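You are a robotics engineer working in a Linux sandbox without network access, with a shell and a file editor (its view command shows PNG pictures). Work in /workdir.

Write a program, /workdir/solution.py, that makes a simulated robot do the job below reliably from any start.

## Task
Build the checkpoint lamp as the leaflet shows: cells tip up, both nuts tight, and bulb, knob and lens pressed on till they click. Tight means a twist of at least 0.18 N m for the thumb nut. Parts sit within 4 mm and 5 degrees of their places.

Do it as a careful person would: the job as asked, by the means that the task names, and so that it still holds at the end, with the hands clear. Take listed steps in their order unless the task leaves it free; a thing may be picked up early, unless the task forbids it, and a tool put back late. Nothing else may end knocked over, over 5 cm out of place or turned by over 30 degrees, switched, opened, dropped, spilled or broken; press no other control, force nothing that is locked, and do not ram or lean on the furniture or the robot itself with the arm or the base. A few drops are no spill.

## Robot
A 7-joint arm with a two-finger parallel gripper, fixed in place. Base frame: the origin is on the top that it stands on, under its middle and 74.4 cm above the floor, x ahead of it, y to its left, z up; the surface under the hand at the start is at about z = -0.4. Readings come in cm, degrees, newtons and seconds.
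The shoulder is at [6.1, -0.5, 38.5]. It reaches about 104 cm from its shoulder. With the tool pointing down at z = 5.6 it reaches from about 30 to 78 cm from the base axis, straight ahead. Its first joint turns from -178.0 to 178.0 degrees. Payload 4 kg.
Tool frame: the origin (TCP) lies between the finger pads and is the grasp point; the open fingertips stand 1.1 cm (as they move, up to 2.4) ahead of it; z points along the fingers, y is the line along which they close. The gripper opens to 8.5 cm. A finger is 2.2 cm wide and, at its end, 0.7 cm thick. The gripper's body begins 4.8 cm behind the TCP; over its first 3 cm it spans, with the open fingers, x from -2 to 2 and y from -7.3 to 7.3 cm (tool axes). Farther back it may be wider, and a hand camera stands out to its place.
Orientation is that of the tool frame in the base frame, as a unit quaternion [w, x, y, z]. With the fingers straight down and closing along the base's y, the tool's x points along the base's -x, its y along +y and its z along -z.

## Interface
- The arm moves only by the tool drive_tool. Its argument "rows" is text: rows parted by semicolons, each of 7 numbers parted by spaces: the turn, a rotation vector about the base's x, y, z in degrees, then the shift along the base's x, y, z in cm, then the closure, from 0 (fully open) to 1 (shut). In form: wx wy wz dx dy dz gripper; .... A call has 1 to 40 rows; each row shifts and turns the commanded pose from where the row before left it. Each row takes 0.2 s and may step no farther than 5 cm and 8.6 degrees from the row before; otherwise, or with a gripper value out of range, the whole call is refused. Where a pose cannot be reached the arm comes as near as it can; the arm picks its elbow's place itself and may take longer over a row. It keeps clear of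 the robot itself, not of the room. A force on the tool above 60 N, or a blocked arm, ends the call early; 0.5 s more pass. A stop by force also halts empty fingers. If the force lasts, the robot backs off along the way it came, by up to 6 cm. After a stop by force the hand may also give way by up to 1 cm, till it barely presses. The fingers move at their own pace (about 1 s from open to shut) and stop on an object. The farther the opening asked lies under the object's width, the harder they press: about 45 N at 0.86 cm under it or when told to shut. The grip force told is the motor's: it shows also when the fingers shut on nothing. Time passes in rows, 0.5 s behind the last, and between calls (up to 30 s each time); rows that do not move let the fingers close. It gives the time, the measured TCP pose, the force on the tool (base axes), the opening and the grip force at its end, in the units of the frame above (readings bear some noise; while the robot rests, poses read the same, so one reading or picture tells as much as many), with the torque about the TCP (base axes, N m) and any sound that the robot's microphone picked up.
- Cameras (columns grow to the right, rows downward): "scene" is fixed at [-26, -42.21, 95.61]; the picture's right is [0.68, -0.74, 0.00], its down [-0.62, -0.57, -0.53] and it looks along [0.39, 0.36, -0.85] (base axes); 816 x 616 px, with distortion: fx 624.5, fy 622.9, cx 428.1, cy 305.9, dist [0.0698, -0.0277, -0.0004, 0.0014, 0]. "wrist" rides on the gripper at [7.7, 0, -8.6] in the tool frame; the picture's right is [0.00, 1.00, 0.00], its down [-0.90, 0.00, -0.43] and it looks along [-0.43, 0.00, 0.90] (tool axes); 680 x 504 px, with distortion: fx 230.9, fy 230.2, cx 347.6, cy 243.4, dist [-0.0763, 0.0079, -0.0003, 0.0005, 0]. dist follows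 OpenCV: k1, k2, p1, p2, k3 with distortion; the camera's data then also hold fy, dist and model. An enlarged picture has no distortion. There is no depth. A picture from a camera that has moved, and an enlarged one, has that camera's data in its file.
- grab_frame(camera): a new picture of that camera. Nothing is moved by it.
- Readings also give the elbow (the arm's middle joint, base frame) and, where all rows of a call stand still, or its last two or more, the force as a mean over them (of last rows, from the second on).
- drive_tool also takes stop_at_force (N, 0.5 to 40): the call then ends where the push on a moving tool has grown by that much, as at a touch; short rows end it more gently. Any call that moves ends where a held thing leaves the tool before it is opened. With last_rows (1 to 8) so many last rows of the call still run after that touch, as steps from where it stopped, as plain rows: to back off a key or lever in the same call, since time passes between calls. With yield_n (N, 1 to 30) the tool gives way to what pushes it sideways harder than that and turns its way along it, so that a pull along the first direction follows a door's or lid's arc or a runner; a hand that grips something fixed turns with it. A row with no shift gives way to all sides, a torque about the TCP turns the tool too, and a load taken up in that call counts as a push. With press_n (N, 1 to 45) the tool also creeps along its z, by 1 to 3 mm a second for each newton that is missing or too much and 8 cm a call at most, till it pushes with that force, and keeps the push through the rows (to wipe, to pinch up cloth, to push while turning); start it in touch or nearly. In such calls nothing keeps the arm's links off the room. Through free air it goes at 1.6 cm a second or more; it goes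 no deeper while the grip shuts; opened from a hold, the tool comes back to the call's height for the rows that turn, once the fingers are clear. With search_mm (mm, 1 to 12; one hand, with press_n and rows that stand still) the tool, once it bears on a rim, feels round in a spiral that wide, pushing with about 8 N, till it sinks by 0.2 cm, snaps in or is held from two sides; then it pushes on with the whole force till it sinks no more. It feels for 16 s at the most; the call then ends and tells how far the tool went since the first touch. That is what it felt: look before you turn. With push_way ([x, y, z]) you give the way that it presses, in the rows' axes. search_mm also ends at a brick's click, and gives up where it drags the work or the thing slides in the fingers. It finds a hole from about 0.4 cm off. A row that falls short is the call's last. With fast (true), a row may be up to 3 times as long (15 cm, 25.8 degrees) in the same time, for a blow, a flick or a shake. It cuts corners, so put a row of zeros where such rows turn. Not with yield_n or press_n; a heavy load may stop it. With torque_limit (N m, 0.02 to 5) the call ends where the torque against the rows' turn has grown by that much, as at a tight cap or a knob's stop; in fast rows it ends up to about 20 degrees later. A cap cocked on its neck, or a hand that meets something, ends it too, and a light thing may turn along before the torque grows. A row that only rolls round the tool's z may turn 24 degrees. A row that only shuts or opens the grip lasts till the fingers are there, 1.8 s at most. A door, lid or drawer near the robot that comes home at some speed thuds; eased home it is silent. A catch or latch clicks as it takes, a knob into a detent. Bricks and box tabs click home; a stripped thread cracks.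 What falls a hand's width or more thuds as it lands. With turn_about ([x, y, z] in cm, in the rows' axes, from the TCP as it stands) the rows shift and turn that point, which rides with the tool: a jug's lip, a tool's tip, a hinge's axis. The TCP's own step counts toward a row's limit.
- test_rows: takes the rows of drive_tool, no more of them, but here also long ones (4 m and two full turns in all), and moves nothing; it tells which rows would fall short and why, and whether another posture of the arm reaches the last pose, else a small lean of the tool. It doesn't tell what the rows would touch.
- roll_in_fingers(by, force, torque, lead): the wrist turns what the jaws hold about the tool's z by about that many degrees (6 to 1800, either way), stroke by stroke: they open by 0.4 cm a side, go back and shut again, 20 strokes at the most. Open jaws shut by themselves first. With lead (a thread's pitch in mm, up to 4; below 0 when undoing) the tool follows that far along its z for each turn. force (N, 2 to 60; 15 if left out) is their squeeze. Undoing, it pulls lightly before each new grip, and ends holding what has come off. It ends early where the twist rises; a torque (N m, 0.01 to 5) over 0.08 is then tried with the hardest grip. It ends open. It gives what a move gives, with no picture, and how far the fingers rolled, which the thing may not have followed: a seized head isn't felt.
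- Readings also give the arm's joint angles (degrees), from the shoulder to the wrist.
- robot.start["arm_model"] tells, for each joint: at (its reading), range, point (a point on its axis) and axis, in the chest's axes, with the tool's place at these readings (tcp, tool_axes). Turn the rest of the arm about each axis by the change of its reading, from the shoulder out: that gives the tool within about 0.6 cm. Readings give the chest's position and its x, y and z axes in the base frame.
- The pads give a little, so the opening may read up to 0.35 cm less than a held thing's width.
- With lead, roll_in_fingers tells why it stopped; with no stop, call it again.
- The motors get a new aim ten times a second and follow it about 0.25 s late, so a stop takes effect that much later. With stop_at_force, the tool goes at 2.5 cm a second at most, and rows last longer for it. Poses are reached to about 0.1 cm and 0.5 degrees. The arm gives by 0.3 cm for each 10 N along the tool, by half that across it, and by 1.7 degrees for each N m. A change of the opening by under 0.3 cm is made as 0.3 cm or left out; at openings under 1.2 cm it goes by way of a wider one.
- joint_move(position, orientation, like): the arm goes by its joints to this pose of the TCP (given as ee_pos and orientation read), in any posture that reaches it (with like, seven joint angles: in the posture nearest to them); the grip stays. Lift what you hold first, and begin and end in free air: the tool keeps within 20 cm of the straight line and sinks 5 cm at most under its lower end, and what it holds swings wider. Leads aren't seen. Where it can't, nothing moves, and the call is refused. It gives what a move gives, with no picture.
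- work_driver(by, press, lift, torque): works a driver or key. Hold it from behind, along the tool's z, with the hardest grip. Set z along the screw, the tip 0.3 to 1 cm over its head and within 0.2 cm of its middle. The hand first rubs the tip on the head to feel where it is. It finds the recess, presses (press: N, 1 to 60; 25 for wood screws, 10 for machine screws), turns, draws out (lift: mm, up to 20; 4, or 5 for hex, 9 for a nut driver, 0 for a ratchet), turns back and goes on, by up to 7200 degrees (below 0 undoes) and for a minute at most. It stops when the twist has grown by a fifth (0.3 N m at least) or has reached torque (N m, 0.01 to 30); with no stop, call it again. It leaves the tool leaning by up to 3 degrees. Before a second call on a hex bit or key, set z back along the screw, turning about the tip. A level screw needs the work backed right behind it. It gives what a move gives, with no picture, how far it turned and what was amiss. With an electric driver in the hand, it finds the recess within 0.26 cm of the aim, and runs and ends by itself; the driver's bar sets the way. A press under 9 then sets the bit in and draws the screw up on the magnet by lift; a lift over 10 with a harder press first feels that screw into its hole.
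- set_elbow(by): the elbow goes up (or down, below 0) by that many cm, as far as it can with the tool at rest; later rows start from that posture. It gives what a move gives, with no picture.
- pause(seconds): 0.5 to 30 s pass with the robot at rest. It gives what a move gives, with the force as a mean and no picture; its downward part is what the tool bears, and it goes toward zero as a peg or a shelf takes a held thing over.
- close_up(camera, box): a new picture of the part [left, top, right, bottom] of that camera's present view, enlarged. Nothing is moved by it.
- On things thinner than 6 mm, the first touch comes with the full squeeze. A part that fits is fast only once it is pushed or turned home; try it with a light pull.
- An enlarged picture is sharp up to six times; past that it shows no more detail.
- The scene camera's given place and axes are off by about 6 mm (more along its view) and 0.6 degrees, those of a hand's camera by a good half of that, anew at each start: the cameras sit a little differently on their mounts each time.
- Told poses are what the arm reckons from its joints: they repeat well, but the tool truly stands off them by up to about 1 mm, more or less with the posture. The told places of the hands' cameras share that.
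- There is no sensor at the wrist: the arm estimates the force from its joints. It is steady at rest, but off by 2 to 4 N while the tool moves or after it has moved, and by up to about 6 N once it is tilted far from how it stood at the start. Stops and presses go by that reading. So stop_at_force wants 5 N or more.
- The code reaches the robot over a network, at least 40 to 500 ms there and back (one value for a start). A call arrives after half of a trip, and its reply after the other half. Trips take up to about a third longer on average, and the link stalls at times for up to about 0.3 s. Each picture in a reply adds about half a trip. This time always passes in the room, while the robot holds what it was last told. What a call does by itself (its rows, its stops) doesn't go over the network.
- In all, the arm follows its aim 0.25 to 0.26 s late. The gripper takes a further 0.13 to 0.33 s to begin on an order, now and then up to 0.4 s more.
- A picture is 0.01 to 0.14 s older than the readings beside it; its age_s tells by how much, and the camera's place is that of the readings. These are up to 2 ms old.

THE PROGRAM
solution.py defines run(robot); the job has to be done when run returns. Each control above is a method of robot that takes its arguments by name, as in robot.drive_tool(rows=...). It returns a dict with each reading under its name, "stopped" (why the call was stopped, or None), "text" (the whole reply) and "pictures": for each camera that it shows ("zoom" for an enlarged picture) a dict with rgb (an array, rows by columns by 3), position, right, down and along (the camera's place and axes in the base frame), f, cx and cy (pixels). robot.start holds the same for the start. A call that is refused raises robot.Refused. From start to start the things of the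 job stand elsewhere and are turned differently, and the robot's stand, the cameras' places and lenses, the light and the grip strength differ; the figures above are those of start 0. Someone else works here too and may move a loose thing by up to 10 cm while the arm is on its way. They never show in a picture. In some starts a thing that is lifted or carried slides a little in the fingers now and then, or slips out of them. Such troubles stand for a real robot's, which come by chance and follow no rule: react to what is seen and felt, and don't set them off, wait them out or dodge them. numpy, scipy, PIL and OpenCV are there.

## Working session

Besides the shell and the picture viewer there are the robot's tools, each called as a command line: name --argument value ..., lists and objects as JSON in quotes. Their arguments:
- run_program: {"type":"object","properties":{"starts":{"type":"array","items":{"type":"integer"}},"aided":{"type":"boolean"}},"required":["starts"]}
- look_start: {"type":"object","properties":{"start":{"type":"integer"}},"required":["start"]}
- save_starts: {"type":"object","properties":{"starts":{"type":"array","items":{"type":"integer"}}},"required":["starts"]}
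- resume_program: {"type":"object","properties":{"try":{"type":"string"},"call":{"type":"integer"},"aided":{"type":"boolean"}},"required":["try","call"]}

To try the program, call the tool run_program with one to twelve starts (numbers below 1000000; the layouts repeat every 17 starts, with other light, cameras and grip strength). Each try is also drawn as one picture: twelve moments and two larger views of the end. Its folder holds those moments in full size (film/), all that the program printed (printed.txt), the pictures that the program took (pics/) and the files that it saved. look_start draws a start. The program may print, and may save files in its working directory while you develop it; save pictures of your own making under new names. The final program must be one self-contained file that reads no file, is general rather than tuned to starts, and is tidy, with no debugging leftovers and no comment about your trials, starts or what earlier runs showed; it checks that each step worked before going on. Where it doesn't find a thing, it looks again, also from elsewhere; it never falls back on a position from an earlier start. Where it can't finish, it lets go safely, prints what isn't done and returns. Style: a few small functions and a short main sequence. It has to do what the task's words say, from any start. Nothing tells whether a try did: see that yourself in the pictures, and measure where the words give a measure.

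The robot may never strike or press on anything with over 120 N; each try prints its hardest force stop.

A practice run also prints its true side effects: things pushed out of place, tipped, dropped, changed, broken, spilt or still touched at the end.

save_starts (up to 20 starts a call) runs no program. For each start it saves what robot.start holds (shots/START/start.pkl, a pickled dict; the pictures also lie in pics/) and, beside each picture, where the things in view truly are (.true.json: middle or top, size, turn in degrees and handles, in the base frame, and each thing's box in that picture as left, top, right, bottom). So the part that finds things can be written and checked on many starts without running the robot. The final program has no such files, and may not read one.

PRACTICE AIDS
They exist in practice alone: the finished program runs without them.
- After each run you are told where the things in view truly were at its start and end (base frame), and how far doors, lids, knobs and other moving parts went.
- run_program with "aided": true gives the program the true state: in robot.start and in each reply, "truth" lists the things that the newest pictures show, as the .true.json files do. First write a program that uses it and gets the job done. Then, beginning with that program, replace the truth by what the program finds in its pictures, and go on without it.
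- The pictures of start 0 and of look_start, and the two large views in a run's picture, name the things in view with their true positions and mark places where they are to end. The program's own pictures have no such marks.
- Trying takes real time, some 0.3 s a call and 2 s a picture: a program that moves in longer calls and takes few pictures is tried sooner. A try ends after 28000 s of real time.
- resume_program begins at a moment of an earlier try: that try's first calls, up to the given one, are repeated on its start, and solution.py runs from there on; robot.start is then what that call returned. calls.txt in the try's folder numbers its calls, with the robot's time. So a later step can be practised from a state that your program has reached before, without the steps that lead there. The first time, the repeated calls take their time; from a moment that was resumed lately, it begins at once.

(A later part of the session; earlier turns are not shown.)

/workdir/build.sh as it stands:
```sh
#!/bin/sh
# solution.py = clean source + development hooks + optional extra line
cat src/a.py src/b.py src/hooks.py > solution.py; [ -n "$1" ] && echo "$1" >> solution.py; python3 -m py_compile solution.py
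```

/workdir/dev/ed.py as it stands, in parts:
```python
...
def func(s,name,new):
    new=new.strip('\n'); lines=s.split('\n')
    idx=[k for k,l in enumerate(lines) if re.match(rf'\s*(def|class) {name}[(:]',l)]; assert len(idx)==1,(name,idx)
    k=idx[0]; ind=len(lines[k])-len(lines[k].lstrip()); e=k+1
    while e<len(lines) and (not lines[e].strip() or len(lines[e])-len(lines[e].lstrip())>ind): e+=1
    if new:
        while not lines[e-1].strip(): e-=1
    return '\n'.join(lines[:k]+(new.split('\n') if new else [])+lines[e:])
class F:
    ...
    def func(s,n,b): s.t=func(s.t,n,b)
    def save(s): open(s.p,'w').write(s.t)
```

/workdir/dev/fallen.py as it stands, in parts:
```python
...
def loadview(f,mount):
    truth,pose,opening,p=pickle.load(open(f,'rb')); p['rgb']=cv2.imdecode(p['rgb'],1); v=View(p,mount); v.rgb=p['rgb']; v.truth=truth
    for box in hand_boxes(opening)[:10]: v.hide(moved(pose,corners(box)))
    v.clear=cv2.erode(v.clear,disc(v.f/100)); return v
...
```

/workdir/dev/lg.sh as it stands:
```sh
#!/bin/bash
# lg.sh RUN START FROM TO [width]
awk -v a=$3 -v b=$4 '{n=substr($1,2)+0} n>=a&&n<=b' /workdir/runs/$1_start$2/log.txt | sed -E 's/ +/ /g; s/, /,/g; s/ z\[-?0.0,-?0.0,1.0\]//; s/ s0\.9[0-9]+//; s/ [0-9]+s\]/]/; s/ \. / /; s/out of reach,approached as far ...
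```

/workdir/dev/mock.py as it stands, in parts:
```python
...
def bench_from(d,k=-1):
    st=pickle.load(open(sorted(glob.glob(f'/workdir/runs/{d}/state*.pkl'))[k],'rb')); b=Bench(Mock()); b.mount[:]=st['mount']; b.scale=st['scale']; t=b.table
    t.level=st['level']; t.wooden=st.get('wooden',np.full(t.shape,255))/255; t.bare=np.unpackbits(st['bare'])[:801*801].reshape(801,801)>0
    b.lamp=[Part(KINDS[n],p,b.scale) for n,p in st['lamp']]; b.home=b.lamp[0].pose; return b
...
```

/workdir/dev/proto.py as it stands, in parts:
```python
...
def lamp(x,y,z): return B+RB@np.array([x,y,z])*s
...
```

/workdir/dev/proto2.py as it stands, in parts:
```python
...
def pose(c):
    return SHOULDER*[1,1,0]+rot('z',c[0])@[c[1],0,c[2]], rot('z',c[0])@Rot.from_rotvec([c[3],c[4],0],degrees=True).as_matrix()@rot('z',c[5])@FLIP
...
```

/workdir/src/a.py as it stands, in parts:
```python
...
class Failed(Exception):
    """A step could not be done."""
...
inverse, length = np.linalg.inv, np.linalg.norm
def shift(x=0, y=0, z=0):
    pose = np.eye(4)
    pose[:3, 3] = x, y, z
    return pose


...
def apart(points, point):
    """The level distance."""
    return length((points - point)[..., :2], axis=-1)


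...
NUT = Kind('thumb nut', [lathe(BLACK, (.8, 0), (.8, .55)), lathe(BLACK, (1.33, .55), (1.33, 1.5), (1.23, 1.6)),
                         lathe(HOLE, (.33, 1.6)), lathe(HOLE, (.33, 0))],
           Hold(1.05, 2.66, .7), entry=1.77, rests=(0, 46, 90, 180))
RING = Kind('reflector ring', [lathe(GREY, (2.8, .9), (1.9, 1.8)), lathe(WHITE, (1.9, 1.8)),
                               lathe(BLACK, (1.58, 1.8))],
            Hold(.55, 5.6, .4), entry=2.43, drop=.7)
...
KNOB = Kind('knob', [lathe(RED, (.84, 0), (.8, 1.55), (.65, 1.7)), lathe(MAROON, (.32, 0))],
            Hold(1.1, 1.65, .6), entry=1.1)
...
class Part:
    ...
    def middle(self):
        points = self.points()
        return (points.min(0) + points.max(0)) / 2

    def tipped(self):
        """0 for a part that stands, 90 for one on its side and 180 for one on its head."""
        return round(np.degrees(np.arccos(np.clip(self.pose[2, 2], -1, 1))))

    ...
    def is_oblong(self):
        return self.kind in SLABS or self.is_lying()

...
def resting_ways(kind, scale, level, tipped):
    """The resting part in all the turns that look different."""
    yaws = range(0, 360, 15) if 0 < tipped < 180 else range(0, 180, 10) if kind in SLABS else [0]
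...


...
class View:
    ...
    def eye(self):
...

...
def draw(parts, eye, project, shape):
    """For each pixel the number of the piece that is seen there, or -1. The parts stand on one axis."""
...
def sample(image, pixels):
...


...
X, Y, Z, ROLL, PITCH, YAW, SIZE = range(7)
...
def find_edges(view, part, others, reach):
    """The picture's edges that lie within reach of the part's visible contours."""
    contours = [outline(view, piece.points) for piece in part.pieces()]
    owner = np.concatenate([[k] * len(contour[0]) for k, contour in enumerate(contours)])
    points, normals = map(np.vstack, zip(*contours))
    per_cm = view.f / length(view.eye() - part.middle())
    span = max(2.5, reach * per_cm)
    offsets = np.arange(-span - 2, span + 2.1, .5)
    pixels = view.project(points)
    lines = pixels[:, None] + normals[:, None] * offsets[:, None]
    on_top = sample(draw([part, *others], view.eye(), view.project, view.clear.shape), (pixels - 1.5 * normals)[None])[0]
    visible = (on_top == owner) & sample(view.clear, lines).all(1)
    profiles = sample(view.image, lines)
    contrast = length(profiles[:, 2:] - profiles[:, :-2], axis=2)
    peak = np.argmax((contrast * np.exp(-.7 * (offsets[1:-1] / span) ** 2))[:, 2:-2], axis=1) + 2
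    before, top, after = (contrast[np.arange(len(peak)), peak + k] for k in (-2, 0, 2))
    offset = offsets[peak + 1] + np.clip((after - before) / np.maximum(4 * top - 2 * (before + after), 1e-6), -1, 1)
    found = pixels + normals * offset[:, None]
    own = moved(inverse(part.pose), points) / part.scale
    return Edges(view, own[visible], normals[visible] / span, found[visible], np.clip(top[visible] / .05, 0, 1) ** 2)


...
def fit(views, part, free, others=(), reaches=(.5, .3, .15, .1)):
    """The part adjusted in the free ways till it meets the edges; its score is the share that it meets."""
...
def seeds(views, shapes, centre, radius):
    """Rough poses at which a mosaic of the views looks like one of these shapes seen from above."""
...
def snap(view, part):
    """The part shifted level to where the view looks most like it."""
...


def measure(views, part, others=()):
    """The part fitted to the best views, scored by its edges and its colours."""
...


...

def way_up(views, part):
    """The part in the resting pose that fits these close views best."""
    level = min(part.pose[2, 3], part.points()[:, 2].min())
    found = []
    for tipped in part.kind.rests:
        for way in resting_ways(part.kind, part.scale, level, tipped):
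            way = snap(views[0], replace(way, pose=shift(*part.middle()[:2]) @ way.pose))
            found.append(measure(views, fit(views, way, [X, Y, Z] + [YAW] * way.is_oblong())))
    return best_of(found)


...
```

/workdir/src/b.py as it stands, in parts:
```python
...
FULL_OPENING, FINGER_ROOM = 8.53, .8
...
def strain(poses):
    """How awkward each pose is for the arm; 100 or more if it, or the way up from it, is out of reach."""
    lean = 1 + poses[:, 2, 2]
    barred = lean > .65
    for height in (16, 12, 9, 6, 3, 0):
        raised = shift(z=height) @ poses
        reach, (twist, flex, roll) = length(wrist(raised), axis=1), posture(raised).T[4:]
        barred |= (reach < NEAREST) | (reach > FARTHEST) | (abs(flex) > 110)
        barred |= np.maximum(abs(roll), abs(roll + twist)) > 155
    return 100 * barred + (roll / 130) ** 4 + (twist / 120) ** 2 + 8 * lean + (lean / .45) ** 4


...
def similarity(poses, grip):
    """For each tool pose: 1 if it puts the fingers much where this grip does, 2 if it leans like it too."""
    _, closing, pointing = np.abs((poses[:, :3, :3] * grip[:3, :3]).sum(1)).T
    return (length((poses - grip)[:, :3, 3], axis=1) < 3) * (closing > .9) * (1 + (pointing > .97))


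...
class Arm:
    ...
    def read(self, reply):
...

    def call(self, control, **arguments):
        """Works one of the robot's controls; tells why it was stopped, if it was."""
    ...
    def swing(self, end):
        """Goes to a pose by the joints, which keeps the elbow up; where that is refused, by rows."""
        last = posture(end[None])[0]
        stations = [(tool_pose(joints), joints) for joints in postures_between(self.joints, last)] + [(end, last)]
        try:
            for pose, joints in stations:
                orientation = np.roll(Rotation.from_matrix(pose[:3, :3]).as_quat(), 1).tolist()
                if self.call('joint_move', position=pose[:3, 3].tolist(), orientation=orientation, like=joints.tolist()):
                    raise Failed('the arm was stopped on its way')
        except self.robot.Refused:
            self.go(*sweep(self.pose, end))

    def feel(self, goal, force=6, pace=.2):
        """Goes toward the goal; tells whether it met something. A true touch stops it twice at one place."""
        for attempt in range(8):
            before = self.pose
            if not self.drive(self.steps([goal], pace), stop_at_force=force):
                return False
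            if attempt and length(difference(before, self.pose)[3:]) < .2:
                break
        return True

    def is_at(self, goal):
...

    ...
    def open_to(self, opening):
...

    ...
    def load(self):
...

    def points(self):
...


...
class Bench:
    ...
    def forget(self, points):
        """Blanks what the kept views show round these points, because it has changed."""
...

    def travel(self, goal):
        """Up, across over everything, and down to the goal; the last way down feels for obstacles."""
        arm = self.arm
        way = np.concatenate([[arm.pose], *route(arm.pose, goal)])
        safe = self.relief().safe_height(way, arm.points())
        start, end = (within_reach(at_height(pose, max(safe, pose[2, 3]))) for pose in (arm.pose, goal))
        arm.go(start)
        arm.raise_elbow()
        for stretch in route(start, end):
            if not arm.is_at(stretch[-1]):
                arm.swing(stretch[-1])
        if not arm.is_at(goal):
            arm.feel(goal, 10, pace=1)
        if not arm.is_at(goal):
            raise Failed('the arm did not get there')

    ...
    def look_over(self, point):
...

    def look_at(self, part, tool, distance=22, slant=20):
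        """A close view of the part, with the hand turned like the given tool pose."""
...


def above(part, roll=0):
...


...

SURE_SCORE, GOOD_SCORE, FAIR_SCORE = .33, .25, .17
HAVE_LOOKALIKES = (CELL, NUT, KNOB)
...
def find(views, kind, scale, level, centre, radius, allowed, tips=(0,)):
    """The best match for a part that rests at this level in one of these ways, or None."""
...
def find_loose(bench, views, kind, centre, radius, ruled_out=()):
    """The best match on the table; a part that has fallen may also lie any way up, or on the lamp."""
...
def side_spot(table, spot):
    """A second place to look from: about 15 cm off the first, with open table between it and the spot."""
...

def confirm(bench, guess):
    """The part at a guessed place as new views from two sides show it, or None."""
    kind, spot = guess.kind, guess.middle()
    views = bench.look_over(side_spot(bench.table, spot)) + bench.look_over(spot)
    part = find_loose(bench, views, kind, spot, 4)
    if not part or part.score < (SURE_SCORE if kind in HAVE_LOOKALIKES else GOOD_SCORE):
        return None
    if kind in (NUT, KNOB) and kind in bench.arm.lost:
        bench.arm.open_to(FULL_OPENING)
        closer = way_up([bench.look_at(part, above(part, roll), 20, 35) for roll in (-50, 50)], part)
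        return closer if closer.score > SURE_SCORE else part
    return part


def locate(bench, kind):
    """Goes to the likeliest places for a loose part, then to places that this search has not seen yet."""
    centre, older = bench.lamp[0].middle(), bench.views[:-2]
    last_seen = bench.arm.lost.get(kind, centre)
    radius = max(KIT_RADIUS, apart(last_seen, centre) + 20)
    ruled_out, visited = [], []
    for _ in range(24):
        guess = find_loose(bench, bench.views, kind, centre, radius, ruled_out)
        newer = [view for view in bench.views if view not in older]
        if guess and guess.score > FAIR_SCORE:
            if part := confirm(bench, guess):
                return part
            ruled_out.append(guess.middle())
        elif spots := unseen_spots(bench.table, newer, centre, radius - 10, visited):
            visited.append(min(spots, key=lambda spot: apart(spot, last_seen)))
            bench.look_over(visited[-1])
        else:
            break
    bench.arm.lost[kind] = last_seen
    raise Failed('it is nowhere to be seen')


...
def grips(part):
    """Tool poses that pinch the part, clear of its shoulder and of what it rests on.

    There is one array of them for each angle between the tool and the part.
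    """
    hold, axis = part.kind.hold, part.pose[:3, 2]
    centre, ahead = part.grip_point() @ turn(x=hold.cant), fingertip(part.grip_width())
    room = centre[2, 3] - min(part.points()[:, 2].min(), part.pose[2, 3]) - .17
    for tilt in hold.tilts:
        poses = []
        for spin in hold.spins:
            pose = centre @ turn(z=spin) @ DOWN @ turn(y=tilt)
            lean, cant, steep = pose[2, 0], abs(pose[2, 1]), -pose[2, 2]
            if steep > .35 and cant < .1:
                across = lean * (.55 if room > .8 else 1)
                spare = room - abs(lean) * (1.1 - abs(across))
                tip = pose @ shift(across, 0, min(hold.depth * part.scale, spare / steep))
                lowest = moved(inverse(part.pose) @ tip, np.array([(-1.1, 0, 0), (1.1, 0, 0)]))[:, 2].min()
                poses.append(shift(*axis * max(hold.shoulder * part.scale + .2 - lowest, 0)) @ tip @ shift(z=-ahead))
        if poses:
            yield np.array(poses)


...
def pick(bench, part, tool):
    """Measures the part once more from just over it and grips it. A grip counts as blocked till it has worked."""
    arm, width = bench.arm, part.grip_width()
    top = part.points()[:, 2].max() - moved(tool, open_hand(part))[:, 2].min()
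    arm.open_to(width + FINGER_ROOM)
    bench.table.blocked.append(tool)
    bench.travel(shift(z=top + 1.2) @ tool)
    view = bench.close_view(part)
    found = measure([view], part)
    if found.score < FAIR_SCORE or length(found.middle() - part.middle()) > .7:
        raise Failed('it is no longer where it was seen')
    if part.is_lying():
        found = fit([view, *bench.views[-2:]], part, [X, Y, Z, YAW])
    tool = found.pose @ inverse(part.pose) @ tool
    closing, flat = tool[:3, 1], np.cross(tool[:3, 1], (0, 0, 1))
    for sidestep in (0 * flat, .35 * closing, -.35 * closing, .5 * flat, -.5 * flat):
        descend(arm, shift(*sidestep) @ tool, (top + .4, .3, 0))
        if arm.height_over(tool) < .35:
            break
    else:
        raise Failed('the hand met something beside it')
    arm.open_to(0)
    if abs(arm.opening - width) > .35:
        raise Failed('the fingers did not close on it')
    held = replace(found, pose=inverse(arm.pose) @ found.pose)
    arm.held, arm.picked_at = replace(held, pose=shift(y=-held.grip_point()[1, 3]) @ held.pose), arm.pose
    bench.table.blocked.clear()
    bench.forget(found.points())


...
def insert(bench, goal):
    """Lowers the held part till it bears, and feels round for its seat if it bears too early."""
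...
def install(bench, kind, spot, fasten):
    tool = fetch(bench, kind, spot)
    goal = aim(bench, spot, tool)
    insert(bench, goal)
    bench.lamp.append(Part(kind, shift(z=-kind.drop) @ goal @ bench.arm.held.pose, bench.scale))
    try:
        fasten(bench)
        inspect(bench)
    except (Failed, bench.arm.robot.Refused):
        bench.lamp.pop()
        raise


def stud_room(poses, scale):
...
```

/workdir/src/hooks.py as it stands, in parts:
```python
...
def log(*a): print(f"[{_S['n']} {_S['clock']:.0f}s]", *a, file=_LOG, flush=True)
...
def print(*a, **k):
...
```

View /workdir/m.png

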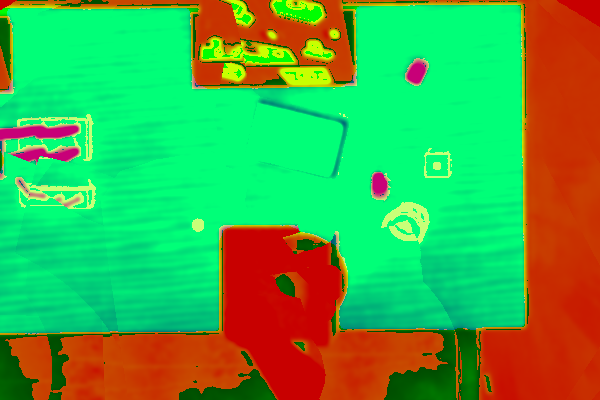

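```bash
cd /workdir; cat > dev/t42.py <<'E'
exec(open('/workdir/dev/fallen.py').read())
import os
def st(d,n):
    fs=sorted(glob.glob(f'/workdir/runs/{d}/state*.pkl')); return bench_from(d,max(k for k,f in enumerate(fs) if int(f[-8:-4])<=n))
def views(d,b,n0,n1): return [v for v in (loadview(f,b.mount) for f in sorted(glob.glob(f'/workdir/runs/{d}/view*.pkl')) if n0<=int(f[-8:-4])<=n1) if 360<v.f<390]
if __name__=='__main__':
  d='027_start256'; b=st(d,700); t=b.table
  vs=views(d,b,636,670); print(len(vs))
  for r in (20,60):
    for tip in KNOB.rests:
        s=seeds(vs,resting_ways(KNOB,b.scale,t.level,tip),np.array([30,5,0]) if r>20 else np.array([13.8,25.7,0]),r)
        print(r,tip,[(k,round(float(x.score),2)) for k,x in enumerate(s) if apart(x.middle(),np.array([13.8,25.7,0]))<2],[(x.middle()[:2].round().tolist(),round(float(x.score),2)) for x in s[:3]], s and s[-1].score)
  p=find(vs,KNOB,b.scale,t.level,np.array([13.8,25.7,0]),4,None,KNOB.rests); print(p and (p.middle(),p.score,p.tipped()))
  d='027_start269'; b=st(d,500); t=b.table
  vs=views(d,b,494,500)
  for tips in (90,115,135,155,180,45):
    p=find(vs,RING,b.scale,t.level,np.array([42.5,15.5,0]),10,None,[tips]); print(tips,p and (p.middle(),p.score,p.tipped()))
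E
python3 dev/t42.py;  dev/lg.sh 027 256 634 672 150 | grep -vE " fit |set_e" | cut -c1-110
```

```text
0
20 0 [] [] []
20 90 [] [] []
20 180 [] [] []
60 0 [] [] []
60 90 [] [] []
60 180 [] [] []
None
90 None
115 None
135 None
155 None
180 None
45 None
[634] drive 1 [32.32,17.16,2.71] F [-0.7,0.4,-0.7] Tz 0.25 w 1.51 q [37,51,2,127,12,6,23] 
[634] pick -> 
[635] drive 3 [32.27,17.07,10.82] F [0.0,1.1,-2.0] Tz 0.14 w 1.51 q [34,37,-2,128,11,19,24] 
[636] drive 4 [32.23,17.12,17.97] F [-1.8,0.3,-1.8] Tz 0.07 w 2.73 q [32,26,-5,125,9,33,26] heard: thud
[636] PRINT knob: DROP
[637] drive 1 [32.24,17.14,17.95] F [-1.7,0.4,-1.8] Tz 0.08 w 3.51 q [32,26,-5,125,9,33,26] 
[638] joint [32.68,18.41,18.72] F [-0.7,0.7,-1.4] Tz 0.09 w 3.51 q [33,24,-1,127,2,30,34] 
[639] joint [25.59,12.74,30.02] F [-1.2,0.0,-1.9] Tz 0.19 w 3.51 q [37,-2,4,131,0,51,0] 
[642] joint [31.61,0.61,24.16] F [-1.5,0.1,-1.2] Tz 0.21 w 3.51 q [3,9,2,134,-1,38,2] 
[643] sight_lamp -> 
[643] recover -> 
[643] ==== install knob real 2671 cpu 378
[643] find_loose knob -> <knob [ 8.86 -26.46 0.65] z[0.945,-0.326,0.0] yaw-19.0 sc0.10>
[644] joint [36.89,12.0,27.37] F [-0.6,1.0,-1.8] Tz 0.1 w 3.51 q [19,10,-2,123,0,41,0] 
[645] joint [39.27,25.86,29.97] F [-1.8,0.3,-2.7] Tz 0.21 w 3.51 q [38,16,0,110,0,44,0] 
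[647] find_loose knob -> <knob [ 8.86 -26.46 0.65] z[0.945,-0.326,0.0] yaw-19.0 sc0.10>
[648] joint [34.26,7.11,29.99] F [-0.4,2.3,-1.6] Tz 0.17 w 3.51 q [18,3,4,126,0,46,0] 
[649] joint [27.81,-2.31,30.0] F [-1.9,1.3,-1.1] Tz 0.19 w 3.51 q [-6,-4,1,132,0,52,0] 
[651] find_loose knob -> <knob [ 13.85 -25.01 0.65] z[-0.018,1.0,0.0] yaw91.0 sc0.11>
[652] joint [22.38,13.46,30.27] F [-0.9,0.4,-1.9] Tz 0.06 w 3.51 q [35,-5,-4,132,0,52,11] 
[653] joint [9.74,20.29,30.6] F [-1.3,0.9,-1.4] Tz 0.33 w 3.51 q [78,-6,-1,133,0,53,20] 
[654] joint [9.65,21.22,30.0] F [-1.2,0.7,-1.3] Tz 0.21 w 3.51 q [78,-7,0,135,-2,49,21] 
[656] find_loose knob -> <knob [ 13.85 -25.01 0.65] z[-0.018,1.0,0.0] yaw91.0 sc0.11>
[657] joint [9.75,20.28,30.56] F [-1.8,0.5,-1.4] Tz -0.19 w 3.51 q [78,-6,-1,133,0,53,20] 
[658] joint [25.15,8.86,30.38] F [-1.8,0.3,-0.5] Tz 0.28 w 3.51 q [28,-5,3,133,0,53,12] 
[659] joint [24.73,-10.66,30.14] F [-0.9,0.5,-1.8] Tz 0.03 w 3.51 q [-24,-4,5,132,0,52,6] 
[660] joint [10.51,-21.56,30.03] F [-0.7,0.0,-1.8] Tz 0.2 w 3.51 q [-77,-4,2,132,0,52,1] 
[662] find_loose knob -> <knob [ 26.43 -36.56 -0.13] yaw0.0 sc0.11>
[663] joint [24.04,-21.56,30.09] F [-3.1,1.2,-0.2] Tz 0.14 w 3.51 q [-61,2,-11,127,1,47,-2] 
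[664] joint [43.99,-15.2,30.21] F [-1.3,0.4,-1.2] Tz 0.23 w 3.51 q [-22,14,0,112,0,44,-3] 
[666] find_loose knob -> <knob [ 26.43 -36.56 -0.13] yaw0.0 sc0.11>
[667] joint [35.18,-26.37,30.13] F [-1.2,0.1,-0.1] Tz 0.18 w 3.51 q [-41,12,2,115,-1,43,0] 
[668] joint [25.84,-38.11,30.02] F [-0.6,0.2,-0.3] Tz 0.11 w 3.51 q [-63,16,0,109,0,44,0] 
[670] find_loose knob -> <knob [ 28.48 -34.16 1.45] z[0.0,0.0,-1.0] yaw180.0 sc0.10>
[670] locate FAILED it is nowhere to be seen
[670] PRINT knob: it is nowhere to be seen
[671] drive 1 [25.92,-38.11,30.03] F [-1.1,0.0,-0.3] Tz 0.3 w 4.32 q [-63,16,0,110,0,43,0] 
[672] joint [22.22,-31.0,30.01] F [-1.3,0.4,-1.0] Tz 0.15 w 4.32 q [-62,9,0,119,0,45,0] 
```

```bash
cd /workdir; sed -i 's/if 360<v.f<390/if v.f<420/' dev/t42.py; python3 dev/t42.py; ls runs/027_start256 | grep view06[3-7] | tr '\n' ' '; ls runs/027_start256/pics | sed -n '1,3p;$p'
```

```text
14
20 0 [(0, 0.78)] [([14.0, 25.0], 0.78)] 0.7819332
20 90 [(0, 0.81)] [([14.0, 26.0], 0.81)] 0.8074816
20 180 [(0, 0.74)] [([14.0, 25.0], 0.74)] 0.74390703
60 0 [(0, 0.8)] [([14.0, 26.0], 0.8), ([61.0, -9.0], 0.7), ([61.0, 7.0], 0.56)] 0.23376432
60 90 [(0, 0.79)] [([14.0, 26.0], 0.79), ([61.0, -9.0], 0.72), ([61.0, 7.0], 0.56)] 0.24357767
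60 180 [(0, 0.76)] [([14.0, 26.0], 0.76), ([61.0, -9.0], 0.68), ([61.0, 7.0], 0.56)] 0.2286622
(array([13.71, 25.54,  0.65]), np.float64(0.5095869119263847), 90)
90 (array([42.73, 16.24,  2.3 ]), np.float64(0.08370136276390511), 90)
115 (array([49.94, 17.15,  2.04]), np.float64(0.05584688780523012), 115)
135 (array([49.95, 16.82,  1.51]), np.float64(0.06027372867668093), 135)
155 (array([50.57, 17.47,  0.95]), np.float64(0.07150824668649587), 155)
180 (array([50.83, 17.96,  0.04]), np.float64(0.054287890164745334), 180)
45 (array([42.95, 18.  ,  1.51]), np.float64(0.11218879595922439), 45)
view0640.pkl view0641.pkl view0643.pkl view0646.pkl view0647.pkl view0650.pkl view0651.pkl view0655.pkl view0656.pkl view0661.pkl view0662.pkl view0665.pkl view0666.pkl view0669.pkl view0670.pkl view0673.pkl view0674.pkl view0677.pkl view0679.pkl 000_scene.json
000_scene.png
000_wrist.json
982_zoom.png
```

```bash
cd /workdir; grep -h LOCATED runs/02[0-7]*/log.txt | sed -E 's/^\[[^]]*\] +LOCATED //' | awk '{l=$0; sub(/ score [0-9.]+/,"",l); sub(/ off.*/,"",l); c[l]++} END{for(k in c) print c[k],k}' | sort -k2 
```

```text
1 bulb tipped 0 true plug-in bulb tilt 0
99 bulb tipped 90 true plug-in bulb tilt 90
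154 cell tipped 0 true lamp cell tilt 0
1 cell tipped 180 true lamp cell tilt 0
17 cell tipped 90 true lamp cell tilt 90
64 cover tipped 0 true lamp cover tilt 0
1 knob tipped 0 true aerial block tilt 0
1 knob tipped 0 true radio charger tilt 0
59 knob tipped 0 true switch knob tilt 0
1 knob tipped 0 true switch knob tilt 89
5 knob tipped 180 true switch knob tilt 180
9 knob tipped 90 true switch knob tilt 0
5 knob tipped 90 true switch knob tilt 89
32 knob tipped 90 true switch knob tilt 90
55 lens tipped 0 true amber lens tilt 0
6 lens tipped 141 true amber lens tilt 141
33 lens tipped 90 true amber lens tilt 90
45 reflector ring tipped 0 true reflector ring tilt 0
1 thumb nut tipped 0 true lamp cell tilt 90
120 thumb nut tipped 0 true thumb nut tilt 0
1 thumb nut tipped 0 true thumb nut tilt 179
8 thumb nut tipped 0 true thumb nut tilt 180
6 thumb nut tipped 180 true thumb nut tilt 0
1 thumb nut tipped 46 true thumb nut tilt 28
1 thumb nut tipped 46 true thumb nut tilt 48
6 thumb nut tipped 90 true thumb nut tilt 90
```

```bash
cd /workdir; grep -H "PRINT.*slipped" runs/0{1[5-9],2[0-7]}*/log.txt | sed -E 's/runs\///; s/\/log.txt:/ /; s/ [0-9]+s\] PRINT/]/; s/: it slipped.*//' | tr '\n' ';'
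```

```text
018_start17 [81] cell;018_start17 [251] cell;018_start2 [187] cover;019_start27 [469] lens;020_start106 [791] reflector ring;020_start106 [1423] knob;020_start106 [1522] knob;020_start112 [190] cover;020_start117 [135] cell;021_start207 [131] cell;021_start208 [477] lens;021_start216 [194] cover;021_start216 [516] lens;022_start222 [128] cover;022_start222 [378] lay;022_start225 [65] lay;022_start227 [326] lay;027_start265 [60] cell;027_start265 [118] cell;027_start269 [463] reflector ring;
```

```bash
cd /workdir; grep -H -B2 LOCATED runs/027*/log.txt | grep -A2 way_up | grep -E "way_up|LOCATED" | sed -E 's/runs\/027_start//; s/\/log.txt[-:]/ /; s/ [0-9]+s\]/]/; s/<(thumb nut|knob) .* sc/sc/; s/ off.*//; s/LOCATED//; s/ +/ /g; s/switch //; s/thumb //g' | paste - - | awk '{print $1,$2,$4,$7,$9,$11,$13,$15}' | column -c 160
```

```text
bash: column: command not found
```

```bash
cd /workdir; grep -H -B2 LOCATED runs/027*/log.txt | grep -A2 way_up | grep -E "way_up|LOCATED" | sed -E 's/runs\/027_start//; s/\/log.txt[-:]/ /; s/ [0-9]+s\]/]/; s/<(thumb nut|knob) .* sc/sc/; s/ off.*//; s/LOCATED//; s/ +/ /g; s/switch //; s/thumb //g' | paste - - | awk '{printf "%s%s %s %s %s/%s; ", $1,$2,$4,$7,$9,$NF}'
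```

```text
256[303] sc0.62> nut 0/0; 256[349] sc0.56> nut 0/0; 256[378] sc0.62> nut 0/0; 257[300] sc0.55> nut 0/0; 257[344] sc0.47> nut 0/180; 257[375] sc0.30> nut 46/28; 257[416] sc0.60> nut 0/0; 257[981] sc0.54> knob 90/90; 257[1022] sc0.63> knob 0/0; 258[293] sc0.65> nut 0/0; 258[336] sc0.12> nut 180/0; 258[375] sc0.51> nut 90/90; 258[417] sc0.67> nut 0/0; 258[449] sc0.59> nut 0/0; 258[665] sc0.63> knob 180/180; 258[707] sc0.66> knob 90/90; 258[746] sc0.69> knob 0/0; 260[288] sc0.59> nut 0/0; 260[887] sc0.51> knob 0/0; 260[912] sc0.51> knob 0/0; 260[936] sc0.54> knob 0/0; 260[961] sc0.44> knob 0/0; 260[985] sc0.54> knob 0/0; 260[1011] sc0.48> knob 0/0; 260[1037] sc0.47> knob 0/0; 261[291] sc0.66> nut 0/0; 261[335] sc0.60> nut 0/0; 261[367] sc0.58> nut 0/180; 261[599] sc0.58> knob 180/180; 261[637] sc0.63> knob 90/90; 261[684] sc0.62> knob 90/89; 261[723] sc0.69> knob 0/0; 262[292] sc0.63> nut 0/0; 262[341] sc0.56> nut 46/48; 262[373] sc0.54> nut 0/180; 262[590] sc0.65> knob 90/0; 262[631] sc0.71> knob 0/0; 263[334] sc0.47> nut 0/0; 263[362] sc0.45> nut 0/0; 263[407] sc0.49> nut 0/180; 263[442] sc0.59> nut 0/0; 263[476] sc0.49> nut 0/0; 263[780] sc0.09> knob 90/90; 263[828] sc0.07> knob 90/89; 263[858] sc0.06> knob 0/89; 263[887] sc0.08> knob 90/89; 263[916] sc0.07> knob 90/89; 263[964] sc0.07> knob 90/89; 265[250] sc0.57> nut 0/0; 265[284] sc0.59> nut 0/0; 265[331] sc0.47> nut 0/0; 265[389] sc0.42> nut 90/90; 265[428] sc0.51> nut 90/90; 265[471] sc0.61> nut 0/0; 265[694] sc0.75> knob 0/0; 267[271] sc0.59> nut 0/0; 267[310] sc0.55> nut 0/90; 267[357] sc0.45> nut 180/0; 267[399] sc0.47> nut 90/90; 267[440] sc0.63> nut 0/0; 267[472] sc0.50> nut 0/180; 267[715] sc0.66> knob 0/0; 268[356] sc0.47> nut 0/180; 268[404] sc0.61> nut 0/0; 268[444] sc0.49> nut 0/180; 268[677] sc0.59>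 knob 180/180; 268[716] sc0.59> knob 90/90; 268[756] sc0.71> knob 0/0; 269[311] sc0.52> nut 0/179; 269[356] sc0.49> nut 0/0; 269[389] sc0.57> nut 0/0; 269[780] sc0.54> knob 90/90; 269[819] sc0.63> knob 90/90; 269[856] sc0.65> knob 0/0; 271[284] sc0.10> nut 0/0; 271[307] sc0.66> nut 0/0; 271[355] sc0.61> nut 0/0; 271[402] sc0.54> nut 0/180; 271[437] sc0.67> nut 0/0; 271[675] sc0.52> knob 0/0; 
```

```bash
cd /workdir; cat > dev/t43.py <<'E'
import glob,re,pickle
for d in sorted(glob.glob('/workdir/runs/027*')):
    L=open(d+'/log.txt').read().split('\n'); lv=pickle.load(open(sorted(glob.glob(d+'/state*'))[0],'rb'))['level']; out=[]
    for k,l in enumerate(L):
        m=re.search(r'way_up <(thumb nut|knob) \[\s*(\S+)\s+(\S+)\s+([-\d.]+)\s*\] z\[.*, (\S+)\] .*sc(\S+)>',l)
        if m and 'LOCATED' in L[k+2] and abs(float(m[5]))>.99:
            t=re.search(r'tilt (\d+)',L[k+2])[1]
            out.append(f"{m[1][-4:]} est{0 if float(m[5])>0 else 180} true{t} dz{float(m[4])-lv:+.2f} sc{m[6]}")
    print(d[-3:],'; '.join(o for o in out if 'nut' in o).replace(' nut',''))
E
python3 dev/t43.py
```

```text
256  est0 true0 dz-0.14 sc0.62;  est0 true0 dz-0.12 sc0.56;  est0 true0 dz-0.11 sc0.62
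257  est0 true0 dz-0.01 sc0.55;  est0 true180 dz-0.50 sc0.47;  est0 true0 dz-0.01 sc0.60
258  est0 true0 dz-0.02 sc0.65;  est0 true0 dz-0.01 sc0.67;  est0 true0 dz-0.01 sc0.59
260  est0 true0 dz-0.11 sc0.59
261  est0 true0 dz-0.12 sc0.66;  est0 true0 dz-0.59 sc0.60;  est0 true180 dz-0.57 sc0.58
262  est0 true0 dz-0.04 sc0.63;  est0 true180 dz-0.54 sc0.54
263  est0 true0 dz-0.06 sc0.47;  est0 true0 dz-0.12 sc0.45;  est0 true180 dz-0.53 sc0.49;  est0 true0 dz-0.09 sc0.59;  est0 true0 dz-0.06 sc0.49
265  est0 true0 dz-0.07 sc0.57;  est0 true0 dz-0.04 sc0.59;  est0 true0 dz-0.49 sc0.47;  est0 true0 dz-0.04 sc0.61
267  est0 true0 dz-0.09 sc0.59;  est0 true90 dz-0.11 sc0.55;  est180 true0 dz+1.35 sc0.45;  est0 true0 dz-0.14 sc0.63;  est0 true180 dz-0.61 sc0.50
268  est0 true180 dz-0.53 sc0.47;  est0 true0 dz-0.03 sc0.61;  est0 true180 dz-0.46 sc0.49
269  est0 true179 dz-0.55 sc0.52;  est0 true0 dz-0.12 sc0.49;  est0 true0 dz-0.11 sc0.57
271  est0 true0 dz-0.01 sc0.66;  est0 true0 dz-0.05 sc0.61;  est0 true180 dz-0.42 sc0.54;  est0 true0 dz+0.00 sc0.67
```

```bash
cd /workdir; mkdir -p old/v8b && cp src/*.py old/v8b/; cat > /tmp/e.py <<'E'
import sys; sys.path.insert(0,'/workdir/dev'); from ed import *
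a=F('a'); b=F('b')
a.sub('''    def tipped(self):''','''    def lowest(self):
        return min(self.pose[2, 3], self.points()[:, 2].min())

    def tipped(self):''')
a.func('way_up','''def way_up(views, part):
    """The part in the resting pose that best fits these close views and the level that it rests on."""
    found = []
    for tipped in part.kind.rests:
        for way in resting_ways(part.kind, part.scale, part.lowest(), tipped):
            way = snap(views[0], replace(way, pose=shift(*part.middle()[:2]) @ way.pose))
            found.append(measure(views, fit(views, way, [X, Y, Z] + [YAW] * way.is_oblong())))
    return max(found, key=lambda way: way.score - abs(way.lowest() - part.lowest()))
''')
a.sub('''    on_top = sample(draw([part, *others], view.eye(), view.project, view.clear.shape), (pixels - 1.5 * normals)[None])[0]
    visible = (on_top == owner) & sample(view.clear, lines).all(1)''','''    drawing = draw([part, *others], view.eye(), view.project, view.clear.shape)
    visible = (sample(drawing, (pixels - 1.5 * normals)[None])[0] == owner) & sample(view.clear, lines).all(1)''')
b.sub('''    room = centre[2, 3] - min(part.points()[:, 2].min(), part.pose[2, 3]) - .17''','''    room = centre[2, 3] - part.lowest() - .17''')
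b.sub('''        barred |= np.maximum(abs(roll), abs(roll + twist)) > 155
''','''        barred |= (np.maximum(abs(roll), abs(roll + twist)) > 155) | (abs(twist) > 82) & (abs(flex) > 30)
''')
b.sub('''    return (length((poses - grip)[:, :3, 3], axis=1) < 3) * (closing > .9)''','''    return (apart(poses[:, :3, 3], grip[:3, 3]) < 3) * (closing > .9)''')
b.sub('''            for pose, joints in stations:
                orientation = np.roll(Rotation.from_matrix(pose[:3, :3]).as_quat(), 1).tolist()
                if self.call('joint_move', position=pose[:3, 3].tolist(), orientation=orientation, like=joints.tolist()):''','''            for pose, joints in stations:
                place, turned = pose[:3, 3], np.roll(Rotation.from_matrix(pose[:3, :3]).as_quat(), 1)
                if self.call('joint_move', position=place.tolist(), orientation=turned.tolist(), like=joints.tolist()):''')
b.sub('''        if not arm.is_at(goal):
            raise Failed('the arm did not get there')''','''        if not arm.is_at(goal):
            self.table.blocked.append(goal)
            raise Failed('the arm did not get there')''')
b.sub('''    bench.table.blocked.clear()
    bench.forget(found.points())''','''    bench.table.blocked.pop()
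    bench.forget(found.points())''')
b.sub('''        bench.lamp.pop()
        raise
''','''        bench.lamp.pop()
        raise
    bench.table.blocked.clear()
''')
b.func('confirm','''def confirm(bench, guess):
    """The part at a guessed place as new views from two sides show it, or None. Small fallen parts get a close look."""
    kind, spot = guess.kind, guess.middle()
    views = bench.look_over(side_spot(bench.table, spot)) + bench.look_over(spot)
    part = find_loose(bench, views, kind, spot, 4)
    if not part or part.score < GOOD_SCORE:
        return None
    doubtful = kind in HAVE_LOOKALIKES and part.score < SURE_SCORE
    if kind in bench.arm.lost and (doubtful or kind in (NUT, KNOB)):
        bench.arm.open_to(FULL_OPENING)
        closer = way_up([bench.look_at(part, above(part, roll), 20, 35) for roll in (-50, 50)], part)
        if closer.score > CLOSE_SCORE:
            return closer
    return None if doubtful else part
''')
b.sub('SURE_SCORE, GOOD_SCORE, FAIR_SCORE = .33, .25, .17','CLOSE_SCORE, SURE_SCORE, GOOD_SCORE, FAIR_SCORE = .37, .33, .25, .17')
b.sub('''        guess = find_loose(bench, bench.views, kind, centre, radius, ruled_out)
        newer = [view for view in bench.views if view not in older]
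''','''        newer = [view for view in bench.views if view not in older]
        guess = find_loose(bench, newer if visited else bench.views, kind, centre, radius, ruled_out)
''')
b.sub('for attempt in range(8):\n        try:','for attempt in range(10):\n        try:')
a.save(); b.save()
E
python3 /tmp/e.py; awk 'length>120{print FILENAME": "FNR}' src/a.py src/b.py
cat > dev/t44.py <<'E'
# way_up offline on run 027
__name__='x'; exec(open('/workdir/dev/t42.py').read())
for d in sorted(glob.glob('/workdir/runs/027*')):
    L=open(d+'/log.txt').read().split('\n'); out=[]; b=bench_from(os.path.basename(d),0); fs=sorted(glob.glob(d+'/view*.pkl'))
    for k,l in enumerate(L):
        m=re.search(r'\[(\d+) .*way_up <(thumb nut) \[\s*(\S+)\s+(\S+)\s+([-\d.]+)\s*\]',l)
        f=m and f'{d}/view{int(m[1]):04d}.pkl'
        if m and f in fs:
            vs=[loadview(g,b.mount) for g in fs[fs.index(f)-1:fs.index(f)+1]]
            ts=[t for v in vs for t in v.truth if t['name']=='thumb nut' and length(np.subtract(t['centre'][:2],(float(m[3]),float(m[4]))))<2]
            if not ts or (ts[0]['tilt']==0 and len(out)): continue
            t=ts[0]; w=way_up(vs,place(b,NUT,*t['centre'][:2],0,0)); out.append(f"{w.tipped()}/{t['tilt']} {w.score:.2f} {w.lowest()-b.table.level:+.2f}")
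    print(d[-3:],'; '.join(out),flush=True)
E
time python3 dev/t44.py
```

```text
256 0/0 0.62 -0.13
257 0/0 0.55 -0.02; 180/180 0.41 -0.10; 46/28 0.29 +0.01
258 90/90 0.50 +0.01
260 0/0 0.59 -0.10
261 180/180 0.55 -0.14
262 0/0 0.62 -0.04; 46/48 0.56 +0.02; 180/180 0.47 -0.10
263 0/0 0.47 -0.06; 180/180 0.46 -0.12
265 90/90 0.41 +0.01; 90/90 0.51 -0.02
267 90/90 0.47 -0.10; 180/180 0.49 -0.19
268 180/180 0.46 -0.10; 180/180 0.45 +0.00
269 0/0 0.49 -0.12
271 0/0 0.19 -0.08; 180/180 0.49 +0.00
real	0m54.112s
user	0m52.394s
sys	0m0.195s
```

```bash
cd /workdir; ./build.sh
```

```text
(no output)
```

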